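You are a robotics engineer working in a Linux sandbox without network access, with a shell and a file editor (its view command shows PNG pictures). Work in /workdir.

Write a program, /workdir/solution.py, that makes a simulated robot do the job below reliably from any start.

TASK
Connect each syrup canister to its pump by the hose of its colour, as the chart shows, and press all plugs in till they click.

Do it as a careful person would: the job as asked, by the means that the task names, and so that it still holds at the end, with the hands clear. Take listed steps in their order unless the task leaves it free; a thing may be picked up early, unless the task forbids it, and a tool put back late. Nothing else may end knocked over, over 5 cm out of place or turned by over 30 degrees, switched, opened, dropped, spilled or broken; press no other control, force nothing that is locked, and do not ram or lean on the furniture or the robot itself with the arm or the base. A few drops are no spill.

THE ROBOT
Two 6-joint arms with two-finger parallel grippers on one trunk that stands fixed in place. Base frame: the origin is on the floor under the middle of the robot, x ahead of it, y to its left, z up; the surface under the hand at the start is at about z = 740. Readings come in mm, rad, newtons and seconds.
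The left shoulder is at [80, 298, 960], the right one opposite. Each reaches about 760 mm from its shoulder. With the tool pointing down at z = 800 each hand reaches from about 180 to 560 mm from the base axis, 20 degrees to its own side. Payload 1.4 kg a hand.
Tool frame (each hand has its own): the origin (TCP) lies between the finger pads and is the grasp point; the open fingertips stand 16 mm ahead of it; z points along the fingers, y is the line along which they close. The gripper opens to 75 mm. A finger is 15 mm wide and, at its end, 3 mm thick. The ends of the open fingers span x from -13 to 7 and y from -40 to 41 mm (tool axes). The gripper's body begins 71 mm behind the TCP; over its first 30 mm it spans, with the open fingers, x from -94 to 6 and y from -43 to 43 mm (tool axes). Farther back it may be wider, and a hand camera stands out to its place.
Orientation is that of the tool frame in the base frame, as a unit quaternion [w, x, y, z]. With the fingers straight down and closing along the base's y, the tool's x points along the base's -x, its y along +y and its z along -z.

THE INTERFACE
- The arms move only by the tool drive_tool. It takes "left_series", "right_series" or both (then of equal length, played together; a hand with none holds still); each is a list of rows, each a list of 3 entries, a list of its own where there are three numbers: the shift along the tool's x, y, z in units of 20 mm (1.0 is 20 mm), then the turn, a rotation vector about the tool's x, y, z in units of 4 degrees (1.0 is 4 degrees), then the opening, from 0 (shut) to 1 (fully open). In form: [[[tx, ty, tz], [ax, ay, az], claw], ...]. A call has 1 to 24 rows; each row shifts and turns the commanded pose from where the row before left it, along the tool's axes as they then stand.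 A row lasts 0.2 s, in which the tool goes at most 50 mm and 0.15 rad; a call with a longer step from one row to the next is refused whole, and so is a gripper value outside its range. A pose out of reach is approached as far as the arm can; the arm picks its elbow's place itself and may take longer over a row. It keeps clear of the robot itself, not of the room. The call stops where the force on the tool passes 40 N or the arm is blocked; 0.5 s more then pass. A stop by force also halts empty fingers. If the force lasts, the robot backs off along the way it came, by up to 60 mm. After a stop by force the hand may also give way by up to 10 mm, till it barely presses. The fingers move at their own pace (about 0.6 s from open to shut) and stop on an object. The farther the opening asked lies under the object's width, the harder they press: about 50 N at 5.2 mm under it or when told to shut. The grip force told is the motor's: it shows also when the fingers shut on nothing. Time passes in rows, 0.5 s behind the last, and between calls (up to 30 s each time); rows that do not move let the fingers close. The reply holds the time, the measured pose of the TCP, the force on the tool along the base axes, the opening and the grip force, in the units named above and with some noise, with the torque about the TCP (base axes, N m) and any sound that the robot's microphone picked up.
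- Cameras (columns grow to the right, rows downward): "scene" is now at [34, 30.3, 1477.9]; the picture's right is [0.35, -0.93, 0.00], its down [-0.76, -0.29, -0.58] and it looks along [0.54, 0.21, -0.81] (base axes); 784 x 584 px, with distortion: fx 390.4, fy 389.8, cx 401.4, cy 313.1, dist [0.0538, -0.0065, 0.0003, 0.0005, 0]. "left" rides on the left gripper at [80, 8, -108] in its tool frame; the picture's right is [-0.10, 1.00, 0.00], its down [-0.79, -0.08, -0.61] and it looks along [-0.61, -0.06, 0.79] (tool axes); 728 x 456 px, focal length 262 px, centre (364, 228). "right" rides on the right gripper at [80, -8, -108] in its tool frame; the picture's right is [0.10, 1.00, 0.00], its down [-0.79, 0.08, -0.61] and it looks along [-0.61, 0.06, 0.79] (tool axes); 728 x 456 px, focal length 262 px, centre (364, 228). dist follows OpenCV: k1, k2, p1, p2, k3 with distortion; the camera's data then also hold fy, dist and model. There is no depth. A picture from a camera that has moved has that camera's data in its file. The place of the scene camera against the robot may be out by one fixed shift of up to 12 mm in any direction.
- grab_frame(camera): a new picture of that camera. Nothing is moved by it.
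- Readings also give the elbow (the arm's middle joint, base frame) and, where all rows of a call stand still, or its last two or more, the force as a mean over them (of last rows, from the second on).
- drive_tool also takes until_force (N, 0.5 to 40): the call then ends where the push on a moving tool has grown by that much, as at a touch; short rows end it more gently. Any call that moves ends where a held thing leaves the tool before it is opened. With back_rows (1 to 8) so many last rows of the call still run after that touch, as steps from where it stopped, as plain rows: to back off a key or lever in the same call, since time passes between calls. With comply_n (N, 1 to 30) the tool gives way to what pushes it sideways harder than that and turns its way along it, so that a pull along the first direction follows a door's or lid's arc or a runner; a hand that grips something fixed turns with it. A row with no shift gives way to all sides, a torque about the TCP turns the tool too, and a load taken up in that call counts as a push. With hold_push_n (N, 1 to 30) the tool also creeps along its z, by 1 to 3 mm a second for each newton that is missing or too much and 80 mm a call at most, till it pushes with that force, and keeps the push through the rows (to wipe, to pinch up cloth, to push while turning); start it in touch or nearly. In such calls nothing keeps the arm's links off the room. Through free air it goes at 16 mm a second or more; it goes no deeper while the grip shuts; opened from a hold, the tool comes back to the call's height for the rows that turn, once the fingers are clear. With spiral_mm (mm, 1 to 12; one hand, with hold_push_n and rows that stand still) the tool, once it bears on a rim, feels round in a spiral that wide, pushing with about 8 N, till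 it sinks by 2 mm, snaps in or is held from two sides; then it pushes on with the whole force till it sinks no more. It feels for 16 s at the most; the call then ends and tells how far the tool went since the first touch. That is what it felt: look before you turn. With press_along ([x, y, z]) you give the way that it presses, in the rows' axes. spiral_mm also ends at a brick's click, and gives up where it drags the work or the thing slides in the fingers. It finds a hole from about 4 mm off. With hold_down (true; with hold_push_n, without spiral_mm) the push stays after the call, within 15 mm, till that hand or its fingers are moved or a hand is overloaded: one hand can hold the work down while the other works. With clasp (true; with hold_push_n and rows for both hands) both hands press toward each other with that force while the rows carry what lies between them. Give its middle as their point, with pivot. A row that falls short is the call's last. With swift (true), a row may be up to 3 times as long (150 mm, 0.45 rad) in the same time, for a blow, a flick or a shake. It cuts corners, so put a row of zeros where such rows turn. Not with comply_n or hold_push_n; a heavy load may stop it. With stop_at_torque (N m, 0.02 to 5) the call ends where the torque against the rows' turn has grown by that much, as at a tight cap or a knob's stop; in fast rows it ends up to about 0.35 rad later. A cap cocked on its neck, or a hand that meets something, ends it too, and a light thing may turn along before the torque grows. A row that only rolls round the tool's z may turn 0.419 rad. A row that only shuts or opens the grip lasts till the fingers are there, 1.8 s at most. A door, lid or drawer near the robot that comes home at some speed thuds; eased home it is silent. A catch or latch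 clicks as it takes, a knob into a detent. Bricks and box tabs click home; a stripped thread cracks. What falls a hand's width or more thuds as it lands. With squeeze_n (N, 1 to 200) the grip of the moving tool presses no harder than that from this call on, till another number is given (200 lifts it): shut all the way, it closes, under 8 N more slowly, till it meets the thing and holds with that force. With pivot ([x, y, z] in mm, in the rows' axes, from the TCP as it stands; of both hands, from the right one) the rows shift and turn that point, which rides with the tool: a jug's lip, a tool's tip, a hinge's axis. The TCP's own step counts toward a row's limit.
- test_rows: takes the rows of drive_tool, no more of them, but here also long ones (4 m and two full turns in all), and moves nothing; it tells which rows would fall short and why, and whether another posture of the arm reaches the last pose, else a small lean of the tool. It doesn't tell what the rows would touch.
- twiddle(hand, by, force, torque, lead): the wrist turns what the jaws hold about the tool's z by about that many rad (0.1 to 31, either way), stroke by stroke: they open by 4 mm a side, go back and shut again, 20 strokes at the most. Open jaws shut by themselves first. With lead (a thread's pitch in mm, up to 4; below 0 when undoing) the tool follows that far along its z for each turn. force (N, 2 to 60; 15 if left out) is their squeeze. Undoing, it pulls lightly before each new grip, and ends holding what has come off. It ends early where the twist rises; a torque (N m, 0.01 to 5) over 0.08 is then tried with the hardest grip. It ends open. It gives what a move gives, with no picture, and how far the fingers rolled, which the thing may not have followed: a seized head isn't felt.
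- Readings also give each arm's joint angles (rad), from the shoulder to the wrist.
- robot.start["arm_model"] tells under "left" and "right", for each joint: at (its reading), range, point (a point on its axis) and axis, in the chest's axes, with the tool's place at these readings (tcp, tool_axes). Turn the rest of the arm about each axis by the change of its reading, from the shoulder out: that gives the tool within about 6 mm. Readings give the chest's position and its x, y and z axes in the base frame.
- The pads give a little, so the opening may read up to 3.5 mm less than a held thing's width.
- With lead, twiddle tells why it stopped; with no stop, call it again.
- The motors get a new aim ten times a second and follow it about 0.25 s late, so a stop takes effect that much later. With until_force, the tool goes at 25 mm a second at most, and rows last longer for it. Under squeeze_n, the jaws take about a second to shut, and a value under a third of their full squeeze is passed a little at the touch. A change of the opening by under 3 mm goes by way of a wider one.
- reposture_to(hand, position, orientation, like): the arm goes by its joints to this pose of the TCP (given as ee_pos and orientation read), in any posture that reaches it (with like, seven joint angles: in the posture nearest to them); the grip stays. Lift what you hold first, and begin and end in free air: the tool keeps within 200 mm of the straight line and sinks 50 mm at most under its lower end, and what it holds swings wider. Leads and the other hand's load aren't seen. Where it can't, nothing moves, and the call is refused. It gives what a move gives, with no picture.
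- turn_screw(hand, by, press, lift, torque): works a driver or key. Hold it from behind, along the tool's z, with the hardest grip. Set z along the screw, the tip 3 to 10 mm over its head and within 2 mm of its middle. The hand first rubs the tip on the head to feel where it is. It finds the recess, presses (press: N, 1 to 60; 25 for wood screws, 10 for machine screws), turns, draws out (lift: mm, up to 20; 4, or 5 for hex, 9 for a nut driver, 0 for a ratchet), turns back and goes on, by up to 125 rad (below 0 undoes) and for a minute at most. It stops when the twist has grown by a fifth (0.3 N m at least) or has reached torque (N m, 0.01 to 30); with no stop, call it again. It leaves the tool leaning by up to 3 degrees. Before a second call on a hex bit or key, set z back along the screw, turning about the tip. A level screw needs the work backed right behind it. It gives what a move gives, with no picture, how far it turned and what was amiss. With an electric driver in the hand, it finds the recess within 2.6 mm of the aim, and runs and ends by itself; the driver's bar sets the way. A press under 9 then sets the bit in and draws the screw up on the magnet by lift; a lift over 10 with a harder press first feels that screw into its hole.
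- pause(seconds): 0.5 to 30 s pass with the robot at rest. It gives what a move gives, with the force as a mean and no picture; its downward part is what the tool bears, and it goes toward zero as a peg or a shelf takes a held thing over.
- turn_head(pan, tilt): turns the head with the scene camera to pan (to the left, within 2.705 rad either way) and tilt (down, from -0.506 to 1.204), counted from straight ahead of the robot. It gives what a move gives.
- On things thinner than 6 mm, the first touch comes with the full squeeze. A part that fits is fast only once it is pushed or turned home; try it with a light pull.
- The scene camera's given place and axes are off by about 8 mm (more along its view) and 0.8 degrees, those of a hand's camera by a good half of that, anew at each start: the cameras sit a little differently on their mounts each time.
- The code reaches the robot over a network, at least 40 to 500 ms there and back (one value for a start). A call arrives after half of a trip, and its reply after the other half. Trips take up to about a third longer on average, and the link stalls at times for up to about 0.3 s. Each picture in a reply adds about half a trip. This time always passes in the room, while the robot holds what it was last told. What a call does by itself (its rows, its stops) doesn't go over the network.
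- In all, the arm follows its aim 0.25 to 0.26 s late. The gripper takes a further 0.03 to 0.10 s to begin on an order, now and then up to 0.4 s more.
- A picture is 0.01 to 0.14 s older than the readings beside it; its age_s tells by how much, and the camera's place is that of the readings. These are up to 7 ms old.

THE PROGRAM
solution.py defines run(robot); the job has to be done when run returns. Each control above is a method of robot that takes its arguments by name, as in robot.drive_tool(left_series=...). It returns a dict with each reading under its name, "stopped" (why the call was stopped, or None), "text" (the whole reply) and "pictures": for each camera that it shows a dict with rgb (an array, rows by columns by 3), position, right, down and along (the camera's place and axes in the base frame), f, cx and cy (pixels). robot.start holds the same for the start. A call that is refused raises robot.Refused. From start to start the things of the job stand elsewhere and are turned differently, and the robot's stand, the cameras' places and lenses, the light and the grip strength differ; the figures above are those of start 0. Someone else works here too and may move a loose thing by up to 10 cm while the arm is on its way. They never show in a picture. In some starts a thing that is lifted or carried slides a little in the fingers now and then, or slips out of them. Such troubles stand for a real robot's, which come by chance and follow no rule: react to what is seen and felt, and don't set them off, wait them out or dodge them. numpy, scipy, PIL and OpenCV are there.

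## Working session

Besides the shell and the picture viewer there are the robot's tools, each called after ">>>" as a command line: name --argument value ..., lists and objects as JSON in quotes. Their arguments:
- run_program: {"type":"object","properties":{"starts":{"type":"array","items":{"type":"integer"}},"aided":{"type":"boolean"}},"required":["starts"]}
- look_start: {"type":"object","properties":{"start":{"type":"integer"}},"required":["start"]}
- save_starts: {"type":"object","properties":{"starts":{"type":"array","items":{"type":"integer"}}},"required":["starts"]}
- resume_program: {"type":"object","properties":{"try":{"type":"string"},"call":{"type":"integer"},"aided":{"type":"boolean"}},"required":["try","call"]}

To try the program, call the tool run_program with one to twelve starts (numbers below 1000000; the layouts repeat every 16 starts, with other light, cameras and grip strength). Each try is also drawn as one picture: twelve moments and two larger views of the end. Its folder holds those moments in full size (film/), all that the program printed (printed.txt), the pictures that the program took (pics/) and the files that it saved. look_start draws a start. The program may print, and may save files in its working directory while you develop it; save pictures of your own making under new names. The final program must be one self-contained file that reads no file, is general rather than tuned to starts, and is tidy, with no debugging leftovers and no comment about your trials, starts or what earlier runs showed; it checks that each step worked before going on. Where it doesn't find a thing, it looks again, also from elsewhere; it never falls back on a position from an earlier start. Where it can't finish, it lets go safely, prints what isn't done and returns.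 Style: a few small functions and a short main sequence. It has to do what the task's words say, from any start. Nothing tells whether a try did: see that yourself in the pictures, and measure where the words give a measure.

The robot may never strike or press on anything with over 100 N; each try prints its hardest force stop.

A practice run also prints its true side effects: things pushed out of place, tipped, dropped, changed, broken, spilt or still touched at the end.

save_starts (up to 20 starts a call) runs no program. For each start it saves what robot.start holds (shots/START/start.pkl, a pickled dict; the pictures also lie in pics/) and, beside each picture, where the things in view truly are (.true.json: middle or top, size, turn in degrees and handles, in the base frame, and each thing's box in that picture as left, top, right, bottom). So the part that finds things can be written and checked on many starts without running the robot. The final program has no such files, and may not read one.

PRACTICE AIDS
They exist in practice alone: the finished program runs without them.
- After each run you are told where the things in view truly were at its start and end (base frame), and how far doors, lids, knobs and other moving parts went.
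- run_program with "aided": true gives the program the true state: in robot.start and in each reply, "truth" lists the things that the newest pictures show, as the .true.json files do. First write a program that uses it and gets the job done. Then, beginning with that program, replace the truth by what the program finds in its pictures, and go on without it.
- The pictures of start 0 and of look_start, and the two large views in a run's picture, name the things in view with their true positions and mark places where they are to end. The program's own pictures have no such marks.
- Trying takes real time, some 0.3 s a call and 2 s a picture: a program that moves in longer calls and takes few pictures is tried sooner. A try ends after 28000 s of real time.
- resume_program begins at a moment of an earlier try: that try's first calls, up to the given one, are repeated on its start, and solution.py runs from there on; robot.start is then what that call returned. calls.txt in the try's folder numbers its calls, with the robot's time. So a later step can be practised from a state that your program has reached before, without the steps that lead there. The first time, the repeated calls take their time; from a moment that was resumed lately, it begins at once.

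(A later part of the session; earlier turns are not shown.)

```bash
cd /workdir/dev; ls; mkdir -p bak5; cp s1_geometry.py s2_calibration.py s3_vision.py s4_planning.py s5_arm.py s6_job.py bak5/; wc -l s*_*.py; cat mk.sh
```

```text
ba.py
ba2.py
bak1
bak2
bak3
bak4
cal.pkl
cal1.py
cal2.py
cal3.py
colstat.py
dev_log.py
ev.py
ex1.py
ex2.py
ex3.py
ex4.py
ex5.py
ex6.py
ex7.py
ex8.py
ex9.py
ex_common.py
kin.py
kin2.py
m.py
mk.sh
mont.py
p.py
resume1.py
s1_geometry.py
s2_calibration.py
s3_vision.py
s4_planning.py
s5_arm.py
s6_job.py
show.sh
t_blk.py
t_cal.py
t_cal2.py
t_cal3.py
t_cal4.py
t_chart0.py
t_chart1.py
t_chart2.py
t_dbg.py
t_dep.py
t_dip.py
t_dip2.py
t_dip3.py
t_entry.py
t_err.py
t_fun.py
t_held.py
t_job.py
t_land.py
t_notes.py
t_out.py
t_ov.py
t_plan.py
t_pro.py
t_scene.py
t_shape.py
t_sp.py
t_steep.py
t_tilt.py
t_tri.py
t_und.py
t_vis.py
tl.sh
  188 s1_geometry.py
  253 s2_calibration.py
  314 s3_vision.py
  384 s4_planning.py
  137 s5_arm.py
  589 s6_job.py
 1865 total
#!/bin/bash
# mk.sh dev|final [sed-expr]: concatenates the modules, drops local imports; final also drops #dev lines
python3 - "$@" <<'PY'
import sys,re,glob
mode=sys.argv[1]; out=''
files=sorted(glob.glob('/workdir/dev/s[0-9]_*.py'))+(['/workdir/dev/dev_log.py'] if mode=='dev' else [])
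for f in files:
    t=re.sub(r'^from \w+ import \*\n\n?','',open(f).read(),flags=re.M)
    if mode=='final': t=re.sub(r'^.*#dev\n','',t,flags=re.M)
    out+=t.rstrip('\n')+'\n\n\n'
out=out.rstrip('\n')+'\n'
for extra in sys.argv[2:]: out+=extra+'\n'
open('/workdir/solution.py','w').write(out)
PY
```

```bash
cd /workdir/dev; cat s6_job.py
```

```text
from s5_arm import *

# ---------------------------------------------------------------- the steps of the job

MOST_STEPS = 50


def calibration_views(arm):
    """Roomy postures in which the hand's camera sees the doser's marks, with what these would tell."""
    calibration, random, views = arm.calibration, np.random.default_rng(0), []
    lens = Shot(arm.side, arm.robot.start["pictures"][arm.side])
    for _ in range(4000):
        bearing, pitch, roll = random.uniform([-1.3, -1.1, -1.2], [1.3, 0.5, 1.2])
        R = turn(bearing * UP) @ turn([0, pitch, 0]) @ turn(roll * np.cos(pitch) ** 2 * UP) @ np.diag([-1, 1, -1])
        tool = pose(R, calibration.doser[:3, 3] + random.uniform([-170, -300, 50], [100, 300, 230]))
        q = arm.linkage.solve(tool)
        if arm.linkage.margin(q) < 0.15:
            continue
        T = tool @ calibration.mount[arm.side]
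        marks = calibration.facing(T)
        pixels = lens.project(apply(calibration.doser, MARKS[marks]), T)
        across, down = abs(pixels[:, 0] - lens.centre[0]), pixels[:, 1] - lens.centre[1]
        marks = marks[lens.inside(pixels, 20) & ((down < -40) | (across > 210) | ((across < 50) & (down < 70)))]
        if len(marks) >= 6 and arm.room.strain(arm.side, q, 75, 50) == 0:
            J = lens.sensitivity(apply(calibration.doser, MARKS[marks]), T).reshape(-1, 6)
            known = np.linalg.inv(calibration.SHAKE + np.linalg.inv(J.T @ J / calibration.PIXEL ** 2 + 1e-3 * np.eye(6)))
            G = calibration.camera(arm.side, T)[1]
            views.append((q, len(marks) >= 10 and {0, 5} <= set(marks % 6), G, known))
        if len(views) == 120:
            break
    return views


def calibrate(arm):
    """Looks at the doser from the postures that tell most about the arm's errors."""
    calibration, views, shots, learnt = arm.calibration, calibration_views(arm), [], 0

    def worth(view):
        q, whole, G, known = view
        gain = np.linalg.slogdet(np.eye(6) + known @ G @ calibration.covariance @ G.T)[1]
        return gain - 0.3 * abs(q - arm.q).max() + 100 * (whole and not learnt)

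    while learnt < 7 and len(shots) < 14 and views:
        q = views.pop(int(np.argmax([worth(view) for view in views])))[0]
        try:
            arm.travel(q, 75)
        except Trouble as trouble:
            log('calibrate', trouble)  #dev
            continue
        shots.append(arm.look())
        learnt += calibration.learn(shots[-1])
        log('view', arm.side, q, len(shots[-1].marks))  #dev
    if learnt < 4:
        raise Trouble(f"the {arm.side} hand's camera does not find the doser")
    calibration.learn_fingertips(arm.side, shots)


def viewpoints(arm, point, depths, turns=()):
    """Postures in which the hand's camera has a point in the clear part of its picture, each with the camera's pose."""
    mount, upright = arm.calibration.mount[arm.side], frame(-UP, arm.linkage.base - point, 0)
    turns = [*turns] + [upright @ pose(turn([0, pitch, 0]) @ turn(roll * UP), 0)
                        for pitch in (-0.4, 0, 0.4) for roll in (-1, -0.5, 0, 0.5, 1)]
    for T, aside, ahead, depth in itertools.product(turns, (-120, 0, 120), (-25, -60, -90), depths):
        tool = pose(T[:3, :3], point - T[:3, :3] @ apply(mount, [aside, ahead, depth]))
        q = arm.linkage.solve(tool)
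        if arm.linkage.margin(q) > 0.1:
            yield q, tool @ mount


def best_view(arm, options, then=None):
    """The cheapest of these postures, with its strain, that a free way leads to, and from it on to another; or None."""
    room, thickets, rated = arm.room, arm.room.thickets(), []
    for cost, q in sorted(options, key=lambda o: o[0]):
        if len(rated) < 8 or cost < rated[7][0]:
            cost += room.strain(arm.side, q, 40, 35) + room.tangle(arm.side, q, thickets) / 15
            rated = sorted(rated + [(cost, q)], key=lambda o: o[0])
    for cost, q in rated[:8]:
        if cost < np.inf and room.route(arm.side, arm.q, q, 40) and (then is None or room.route(arm.side, q, then, 40)):
            return q
    return None


def look_at(arms, points, depths):
    """A picture in which the points show as large as can be, taken by the nearest hand that can do that."""
    for arm in sorted(arms, key=lambda a: np.linalg.norm(points.mean(0) - a.linkage.base)):
        options = []
        for q, T in viewpoints(arm, points.mean(0), depths):
            across, down, depth = apply(invert(T), points).T
            if (abs(across) < 1.1 * depth).all() and (abs(down / depth + 0.4) < 0.33).all():
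                options.append((-900 * min((T[2, 3] - points[:, 2]) / np.linalg.norm(points - T[:3, 3], axis=1) / depth), q))
        q = best_view(arm, options)
        if q is not None:
            arm.travel(q, 40)
            shot = arm.look()
            arm.calibration.learn(shot)
            arm.park()
            return shot
    raise Trouble("no hand finds a place to look from")


def side_view(arm, plan):
    """A roomy posture from which the hand's camera sees the plug well aside of how it will see it from the hover."""
    centre, pin, hover, options = plan.plug.centre, plan.plug.pin, hover_tool(plan.grasp), []
    for q, T in viewpoints(arm, centre, (175, 230), [hover]):
        sight, angle = T[:3, 3] - centre, parallax(plan.plug, T[:3, 3], (hover @ arm.calibration.mount[arm.side])[:3, 3])
        if angle > 0.4 and abs(unit(sight) @ pin) < 0.75:
            line = apply(invert(arm.calibration.doser), np.linspace(T[:3, 3], centre, 30))
            hidden = box_gaps(line, np.array([HOUSING, CANISTERS])).min() < 6
            options.append((5 * hidden + np.linalg.norm(sight) / 80 - 2 * min(angle, 0.65) + abs(q - plan.grasp.q).max() / 2, q))
    q = best_view(arm, options, arm.solve(hover))
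    return arm.solve(hover) if q is None else q


def loose_plugs(room, shot, colour, near=None):
    return find_plugs(shot, colour, room.calibration.doser, room.sockets_of(colour), near)


def plug_near(room, shot, colour, expected):
    """The likeliest plug within 150 mm of a place, or None."""
    options = [(np.linalg.norm(p.centre - expected) - 150 * p.quality, p) for p in loose_plugs(room, shot, colour, expected)
               if np.linalg.norm(p.centre - expected) < 150]
    return cheapest(options, (0, None))[1]


def fit_to_both(shots, colour, plugs, table):
    """The plug that fits two pictures best, given how it looks in each."""
    guesses = [p for p in plugs if p] + ([triangulate(shots, plugs)] if all(plugs) else [])
    fits = [fit_plug(shots, colour, guess, table) for guess in guesses if -10 < guess.centre[2] - table < 200]
    return max(fits, key=lambda p: p.quality, default=Plug(None, None, 0))


def look_from_aside(arm, colour, plan, earlier):
    """A picture from aside, the plug as that alone shows it, and the plug as it fits an earlier picture too."""
    arm.travel(side_view(arm, plan), plan.grasp.opening + 12)
    aside = arm.room.sort_colours(arm.look())
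    first = plug_near(arm.room, aside, colour, plan.plug.centre)
    plug = fit_to_both([earlier, aside], colour, [plan.plug, first], arm.calibration.table)
    log('side view', first, plug, shot=aside, plug=plug)  #dev
    return aside, first, plug if plug.quality > 0.6 else first


def look_twice(arm, planner, plan, earlier):
    """Looks at the plug from aside and from above. Gives the plan for it as it lies, with the hand over it, and both
    pictures; what does not lie as expected is noted."""
    room, colour, table, expected = arm.room, planner.colour, arm.calibration.table, plan.plug.centre
    (aside, first, plug), above = look_from_aside(arm, colour, plan, earlier), None
    for _ in range(4):
        if plug is None or plug.quality < 0.45:
            room.corrections[colour].append((expected, None))
            raise Trouble(f"no {colour} plug lies where one was expected")
        room.loose_ends[colour] = plug.centre
        plan = planner.revised(plan, plug)
        log('revised', plan)  #dev
        if plan.cost == np.inf:
            break
        miss, twist = gap(hover_tool(plan.grasp), arm.tool)
        if above and miss < 15 and twist < 0.3:
            return plan, aside, above
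        arm.travel(arm.solve(hover_tool(plan.grasp)), plan.grasp.opening + 12)
        above = room.sort_colours(arm.look())
        plug = fit_plug([aside, above], colour, plug, table)
        if plug.quality < 0.72:
            other = fit_to_both([aside, above], colour, [first, plug_near(room, above, colour, plan.plug.centre)], table)
            plug = max(plug, other, key=lambda p: p.quality)
        log('top view', plug, shot=above, plug=plug)  #dev
    room.corrections[colour].append((expected, plug))
    raise Trouble(f"the {arm.side} hand cannot take the {colour} plug as it lies")


def examine(arm, planner, plan, scene):
    """The plan for the plug as it truly lies. Pictures that disagree, or that are too much alike, are taken anew."""
    plan, aside, above = look_twice(arm, planner, plan, scene)
    if plan.plug.quality < 0.8 or parallax(plan.plug, aside.T[:3, 3], above.T[:3, 3]) < 0.27:
        log('AGAIN', plan.plug, parallax(plan.plug, aside.T[:3, 3], above.T[:3, 3]))  #dev
        plan = look_twice(arm, planner, plan, above)[0]
    return plan


def holds_plug(arm):
    return arm.claw == 0 and HELD_OPENING - 2 < arm.opening < HELD_OPENING + 2.5


def check_grip(arm):
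    if not holds_plug(arm):
        raise Trouble(f"the {arm.side} hand does not hold a plug: its opening is {arm.opening:.1f} mm")


def pick_up(arm, grasp):
    """Takes a plug; gives its frame in the tool's, as the fingers have come to lie."""
    tool, middle = grasp.place @ invert(grasp.held), grasp.held[:3, 3]
    near, low = (arm.solve(shifted(tool, height * UP)) for height in (9, -1.5))

    def too_high():
        return apply(arm.tool, middle)[2] - grasp.place[2, 3]

    arm.claw = grasp.opening
    arm.follow([arm.solve(shifted(tool, 30 * UP)), near], 15)
    arm.settle(near, middle)
    arm.drive([arm.aim + low - near], 6)
    for _ in range(3):
        if too_high() > 1.2:
            arm.drive([arm.aim + 0.8 * (low - arm.q)], 6)
    log('down', (arm.tool @ grasp.held)[:3, 3] - grasp.place[:3, 3])  #dev
    if too_high() > 4.5 + (grasp.opening - HELD_OPENING) / 2 * abs(grasp.place[2, 1]):
        arm.give_up("something lies in the way of the fingers")
    arm.grip(0)
    log('shut', arm.opening, (arm.tool @ grasp.held)[:3, 3] - grasp.place[:3, 3])  #dev
    if not holds_plug(arm):
        arm.give_up(f"the {arm.side} hand has missed the plug")
    held = shifted(grasp.held, (apply(invert(arm.tool), grasp.place[:3, 3]) - middle) * [1, 0, 1])
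    arm.shift(HOVER * UP)
    check_grip(arm)
    return held


def grip_in_socket(arm, grasp):
    """Grips a plug that stands in a socket, coming from behind."""
    tool = grasp.place @ invert(grasp.held)
    arm.travel(arm.solve(shifted(tool, arm.way_back(tool) + 20 * UP)), 34)
    arm.follow([arm.solve(shifted(tool, -20 * tool[:3, 2])), grasp.q], 10)
    arm.settle(grasp.q, grasp.held[:3, 3])
    arm.grip(0)
    log('gripped', arm.opening)  #dev
    check_grip(arm)


def draw_up(arm, held):
    """Pulls the held plug up from a socket, no harder than that takes."""
    tool, q = arm.tool, arm.q
    above = arm.solve(shifted(tool, 25 * UP))
    for force in (0, 6, 10, 14, 18):
        arm.drive([above - arm.error(above) - arm.linkage.give(q, held, force)], 12)
        log('pull', force, (arm.tool @ held)[2, 3] - (tool @ held)[2, 3], arm.opening, arm.reply[arm.side + '_ft_force'])  #dev
        check_grip(arm)
        if (arm.tool @ held)[2, 3] > (tool @ held)[2, 3] + 15:
            return arm.follow([arm.solve(shifted(tool, HOVER * UP))])
    arm.give_up("the plug does not come out of its socket")


def carry(arm, planner, plan, bend=0):
    """Takes the held plug to the hover over its goal. If it is lost on the way, its hose may be caught."""
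    try:
        if planner.colour in arm.room.snagged and planner.anchor is None:
            arm.follow(planner.unhook(arm.side, arm.q), 15)
        arm.follow(planner.carry(plan, arm.q, bend), 28)
        check_grip(arm)
    except Trouble:
        if not holds_plug(arm):
            arm.room.snagged.add(planner.colour)
        raise
    arm.room.snagged.discard(planner.colour)


def lay_down(arm, planner, plan):
    if plan.cost == np.inf:
        raise Trouble("there is no place to lay the plug down")
    arm.room.bent.add(planner.colour)
    carry(arm, planner, plan)
    arm.follow([arm.solve(shifted(plan.goal.place @ invert(plan.goal.held), height * UP)) for height in (25, 1)], 12)
    arm.grip(28)


class Insertion:
    """Feels for a socket with the pin of the held plug, and presses the plug home. Places are counted from the
    socket's rim: ahead of the hand, aside, and down."""

    FUNNEL, USUAL = 2.2, 2.0
    SPOTS = np.mgrid[-9:16:0.5, -5:5.1:0.5].reshape(2, -1).T
    CHANCE = np.prod((1 + ((SPOTS - [USUAL, 0]) / [3, 3]) ** 2) ** [-0.8, -3.5], axis=1)

    def __init__(self, arm, colour, socket, plan):
        shot = arm.look()
        arm.calibration.learn(shot)
        farther = protrusion(shot, colour, shot.correction @ arm.tool @ plan.goal.held)
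        self.arm, self.angle, self.give, self.entry = arm, plan.angle, np.zeros(6), None
        self.held = plan.goal.held @ pose(np.eye(3), farther * UP)
        self.place = invert(shot.correction) @ pose(plan.goal.place[:3, :3], arm.room.socket(socket) + GRIP_FRONT * UP)
        log('hover', shot.marks, self.place[:3, 3] - plan.goal.place[:3, 3], farther, shot=shot, held=self.held, tool=arm.tool)  #dev

    def posture(self, spot, depth):
        """The posture with the pin's tip at a place."""
        return self.arm.solve(self.place @ pose(np.eye(3), [*spot, depth - PIN_LENGTH]) @ invert(self.held))

    def where(self):
        """The place of the pin's tip; the links bend under the push."""
        bend = self.arm.calibration.x[Calibration.SAG[self.arm.side]] * STIFFNESS * self.give
        tool = self.arm.linkage.tool(self.arm.q - bend)
        return apply(invert(self.place) @ tool @ self.held, PIN_LENGTH * UP)

    def press(self, spot, depths, force, lag=0.0):
        """Moves the pin through the depths, and leans on it at the last."""
        postures = [self.posture(spot, depth) for depth in depths]
        self.give = self.arm.linkage.give(postures[-1], self.held, force)
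        aims = [q - self.arm.error(q) + lag for q in postures]
        self.arm.drive(aims[:-1] + [aims[-1] + self.give], 6 if len(depths) > 1 else 15)
        log('press', force, self.where(), self.arm.reply[self.arm.side + '_ft_force'], self.clicked)  #dev
        check_grip(self.arm)

    @property
    def clicked(self):
        return self.arm.heard.rfind("snap") > self.arm.heard.rfind("pop")

    @property
    def tipped(self):
        """Whether the hand has wandered since the pin went in, as it does when the plug turns over in the fingers."""
        return np.linalg.norm(self.where()[:2] - self.entry) > 4.8

    def probe(self, spot):
        """Whether the pin goes in at a spot. It comes down slowly, so that the joints lag evenly."""
        arm, (*here, depth) = self.arm, self.where()
        self.give = np.zeros(6)
        arm.follow([self.posture(here, min(depth, -12)), self.posture(spot, -19)], 15)
        arm.follow([self.posture(spot, -7)], 5)
        log('probe', spot, self.where())  #dev
        self.press(spot, (2, 9), 5, arm.aim - arm.reading)
        self.entry = self.where()[:2]
        if 2.2 < self.where()[2] < 5.5 and not self.clicked:
            self.press(self.entry, [12], 9)
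        return self.clicked or self.where()[2] > 3.4

    def find(self):
        """Probes where the socket most likely is, given where the pin has met the rim so far. A rim that is met too
        early tells that the plug sticks out farther than was seen."""
        chance, drift, self.arm.heard = self.CHANCE, np.zeros(2), ""
        for _ in range(20):
            spot = self.SPOTS[(np.exp(-(distances(self.SPOTS, self.SPOTS) / self.FUNNEL) ** 4) @ chance).argmax()]
            if self.probe(spot - drift):
                return
            *met, depth = self.where()
            drift = np.clip(drift + 0.6 * (met - spot), [-5, -3], [5, 3])
            if depth < -2.2:
                self.held, chance = self.held @ pose(np.eye(3), (0.8 - depth) * UP), self.CHANCE
            chance = chance * (1 - 0.85 * np.exp(-(np.linalg.norm(self.SPOTS - met, axis=1) / self.FUNNEL) ** 4))
        self.arm.give_up("the pin does not find the socket")

    def straighten(self):
        """A socket that is found far from its place tells that the plug leans. With the grip eased, the hand goes
        back over the socket, and the plug turns upright between the fingers."""
        x, y, depth = self.where()
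        if self.clicked or abs(x - self.USUAL) < 3.5:
            return
        spot = aim = np.array([self.USUAL + 0.35 * (x - self.USUAL), y])
        log('STRAIGHTEN', self.where())  #dev
        self.arm.squeeze(5)
        try:
            for _ in range(3):
                self.press(aim, [depth + 2], 4)
                aim = aim + 0.7 * (spot - self.where()[:2])
        finally:
            self.arm.squeeze(200)
        self.entry = self.where()[:2]

    def regrip(self):
        """Lets the plug stand in the socket, and grips it anew, upright and a little higher."""
        spot = np.maximum(self.where()[:2] / 2, [0.5, -np.inf])
        self.held = plug_in_hand(self.angle)
        self.arm.grip(24)
        self.arm.follow([self.posture(spot, -8), self.posture(spot, 6.5)], 8)
        self.arm.settle(self.posture(spot, 6.5), self.held[:3, 3])
        self.arm.grip(0)
        self.entry = self.where()[:2]
        log('regrip', self.where(), self.arm.opening)  #dev
        check_grip(self.arm)

    def press_home(self):
        """Presses harder and harder till the plug clicks. One that sticks is gripped anew."""
        for strongest in (19, 22, 22):
            spot = self.where()[:2]
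            for force in (9, 11, 13, 16, 19, 22):
                if force <= strongest and not (self.clicked or self.tipped):
                    self.press(spot, [PIN_LENGTH + 3], force)
            stands, self.give = self.where()[2] > 6.5 and not self.tipped, np.zeros(6)
            self.arm.drive([self.arm.reading], 25)
            if self.clicked or not stands:
                break
            self.regrip()
        if not self.clicked:
            self.arm.give_up("the plug does not click")


class Job:
    def __init__(self, robot):
        self.robot, self.calibration = robot, Calibration(robot.start)
        self.room = Room(self.calibration)
        self.arms = {side: Arm(robot, side, self.room) for side in SIDES}
        self.wanted, self.colour = {}, None
        self.failures, self.misses = dict.fromkeys(HUES, 0), dict.fromkeys(HUES, 0)

    def clear_hands(self):
        for arm in self.arms.values():
            arm.park()

    def scene(self):
        """A scene picture with both hands out of the way."""
        self.clear_hands()
        shot = Shot("scene", self.robot.grab_frame(camera="scene")["pictures"]["scene"])
        self.calibration.place(shot)
        return shot

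    def find_things(self):
        """Finds the doser, the chart and the table, and turns the head if they are not all in view."""
        pan, tilt = self.robot.start["head pan, tilt"]
        for more_pan, more_tilt in ((0, -0.15), (0.35, 0), (-0.35, 0), (0, 0.15), (0, 0)):
            try:
                shot = self.scene()
                self.calibration.begin(find_doser(shot))
                self.calibration.learn(shot)
                return self.room.map_out(shot)
            except Trouble as trouble:
                print(trouble)
                self.robot.turn_head(pan=pan + more_pan, tilt=min(tilt + more_tilt, 1.2))
        raise Trouble("the doser and its chart are not found")

    def calibrate_arms(self):
        for arm in self.arms.values():
            calibrate(arm)
            arm.park()

    def read_chart(self):
        """Pairs the chart's numbers with those at the pumps and its names with those on the lids, by their looks."""
        digits, names = np.zeros((6, 6)), np.zeros((6, 6))
        for depths in ((115, 135, 160), (150, 175), (190,)):
            scene = self.scene()
            rows = self.room.map_out(scene)
            digits += compare_digits(scene, rows, self.calibration.doser)
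            for lids in ([0, 1, 2], [3, 4, 5]):
                close_up = look_at(self.arms.values(), apply(self.calibration.doser, LID_NAMES[lids]), depths)
                names[:, lids] += compare_names(scene, rows, self.calibration.doser, close_up, lids)
            (pumps, lead), (canisters, other_lead) = pair_up(digits), pair_up(names)
            log('chart', list(rows), pumps, canisters, lead, other_lead, np.diag(names), cal=self.calibration.x.copy(), outline=self.room.outline)  #dev
            if min(lead, other_lead) > 0.08:
                self.wanted = {colour: (int(pump), 6 + int(canister)) for colour, pump, canister in zip(rows, pumps, canisters)}
                return
        raise Trouble("the chart cannot be read")

    def survey(self):
        """A scene picture, from which the places of the hoses are noted, and the sockets that have come empty."""
        room = self.room
        shot = room.sort_colours(self.scene())
        spots = dark_spots(shot.rgb)
        for colour, cover in shot.colours.items():
            room.hoses[colour] = shot.on_plane(np.argwhere(cover > 0.5)[:, ::-1], self.calibration.table + 3)
        for socket, colour in list(room.seated.items()):
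            if not stands_in(shot, colour, room.socket(socket), spots):
                print(f"a {colour} plug has come out of its socket")
                del room.seated[socket]
                room.unsure.clear()
        self.calibration.covered, room.loose_ends = list(room.seated), {}
        log('survey', room.seated, room.unsure, shot=shot)  #dev
        return shot

    def pictures(self, scene):
        """The scene picture, and then those that the hands take at both ends of the doser."""
        yield scene
        for y in (250, -250):
            try:
                yield self.room.sort_colours(look_at(self.arms.values(), apply(self.calibration.doser, [[-70, y, -DOSER_HEIGHT]]), [260]))
            except Trouble as trouble:
                print(trouble)
                self.clear_hands()

    def unfinished(self):
        return [c for c, sockets in self.wanted.items() if any(s not in self.room.seated or s in self.room.unsure for s in sockets)]

    def planner(self, colour):
        return Planner(self.room, colour, [socket for socket in self.wanted[colour] if socket not in self.room.seated])

    def reluctance(self, colour, scene):
        """A hose that is begun comes first, then one that lies on top, and one that goes to a middle canister."""
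        if self.room.sockets_of(colour):
            return 4 * self.failures[colour] - 30
        return 4 * self.failures[colour] + 5 * lies_under(scene, colour) + abs(self.wanted[colour][1] - 8.5)

    def choose(self, shot, queue):
        """The planner and the plan for the loose plug in a picture that is best taken next."""
        best = np.inf, None, NO_PLAN
        for reluctance, colour in queue:
            if reluctance + 1 < best[0] and len(self.room.sockets_of(colour)) < 2:
                planner, corrections = self.planner(colour), self.room.corrections[colour][::-1]
                for plug in loose_plugs(self.room, shot, colour):
                    plug = next((better for at, better in corrections if np.linalg.norm(at - plug.centre) < 15), plug)
                    if plug:
                        plan, doubt = planner.best(plug), 30 * max(0, 0.8 - plug.quality)
                        cost = reluctance + plan.cost + doubt + self.room.clutter(plug, colour) + planner.outlook(plug)
                        log('candidate', colour, plug, plan, round(self.room.clutter(plug, colour), 1), round(planner.outlook(plug), 1))  #dev
                        best = cheapest([best, (cost, planner, plan)], best)
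        return best[1:]

    def bring(self, planner, plan, shot):
        """Takes a loose plug to its socket and presses it in, or moves it to a stage."""
        arm, room, self.colour = self.arms[plan.side], self.room, planner.colour
        self.robot.colour = planner.colour  #dev
        log('CHOSEN', planner.colour, planner.socket, plan)  #dev
        bend, room.loose_ends = room.bend(plan.plug, self.colour), {self.colour: plan.plug.centre}
        plan = examine(arm, planner, plan, shot)
        room.loose_ends, room.corrections[self.colour] = {}, []
        plan = plan._replace(goal=plan.goal._replace(held=pick_up(arm, plan.grasp)))
        if not plan.seats:
            return lay_down(arm, planner, plan)
        try:
            carry(arm, planner, plan, bend)
            self.insert(arm, planner.socket, plan)
        except Trouble as trouble:
            room.bent.add(self.colour)
            if not holds_plug(arm):
                raise
            print(trouble)
            self.put_away(arm, planner, plan, planner.socket)
            raise Trouble(f"the {self.colour} plug is laid down again")

    def insert(self, arm, socket, plan):
        """Finds the socket and presses the plug in; till it has clicked, it counts as unsure."""
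        insertion = Insertion(arm, self.colour, socket, plan)
        insertion.find()
        self.room.seated[socket] = self.colour
        self.room.unsure.add(socket)
        insertion.straighten()
        insertion.press_home()
        self.room.unsure.discard(socket)
        self.misses[self.colour] = 0
        log('SEATED', self.colour, socket)  #dev

    def put_away(self, arm, planner, plan, socket):
        """Draws the held plug up from a socket and lays it down at a stage."""
        draw_up(arm, plan.grasp.held)
        self.room.seated.pop(socket, None)
        self.room.unsure.discard(socket)
        lay_down(arm, planner, planner.staging(arm.side, plan.plug, plan.angle, plan.grasp))

    def unplug(self, socket):
        """Takes a plug out again, to lay its hose out anew."""
        del self.room.seated[socket]
        planner = self.planner(self.colour)
        plan = planner.pulling(socket)
        self.room.seated[socket] = self.colour
        log('UNPLUG', self.colour, socket, plan)  #dev
        if plan.cost == np.inf:
            raise Trouble(f"no hand can take the {self.colour} plug out")
        grip_in_socket(self.arms[plan.side], plan.grasp)
        self.put_away(self.arms[plan.side], planner, plan, socket)
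        self.failures[self.colour] += 1

    def step(self, scene):
        """Brings on the hose that is next in turn. One whose second end cannot be had is begun anew."""
        queue = sorted((self.reluctance(colour, scene), colour) for colour in self.unfinished())
        self.colour = queue[0][1]
        self.robot.colour = self.colour  #dev
        plugged = self.room.sockets_of(self.colour)
        unsure = [socket for socket in plugged if socket in self.room.unsure]
        if not unsure and not (plugged and self.misses[self.colour] >= 3):
            for shot in self.pictures(scene):
                planner, plan = self.choose(shot, queue[:1] if plugged else queue)
                if planner:
                    return self.bring(planner, plan, shot)
            self.room.snagged.add(self.colour)
        self.room.corrections[self.colour] = []
        if not plugged:
            raise Trouble("no loose plug is seen within reach")
        self.unplug((unsure or plugged)[0])

    def connect_all(self):
        for _ in range(MOST_STEPS):
            scene = self.survey()
            if not self.unfinished():
                return
            try:
                self.step(scene)
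            except (Trouble, ValueError) as trouble:
                print(trouble)
                self.failures[self.colour] += 1
                self.misses[self.colour] += 1

    def report(self):
        missing = self.unfinished() if self.wanted else list(HUES)
        print("not connected: " + ", ".join(missing) if missing else "all six hoses are connected, and all plugs have clicked")


def run(robot):
    robot = Spy(robot)  #dev
    job = Job(robot)
    try:
        job.find_things()
        job.calibrate_arms()
        job.read_chart()
        job.connect_all()
    except Trouble as trouble:
        print(trouble)
    job.clear_hands()
    job.report()
```

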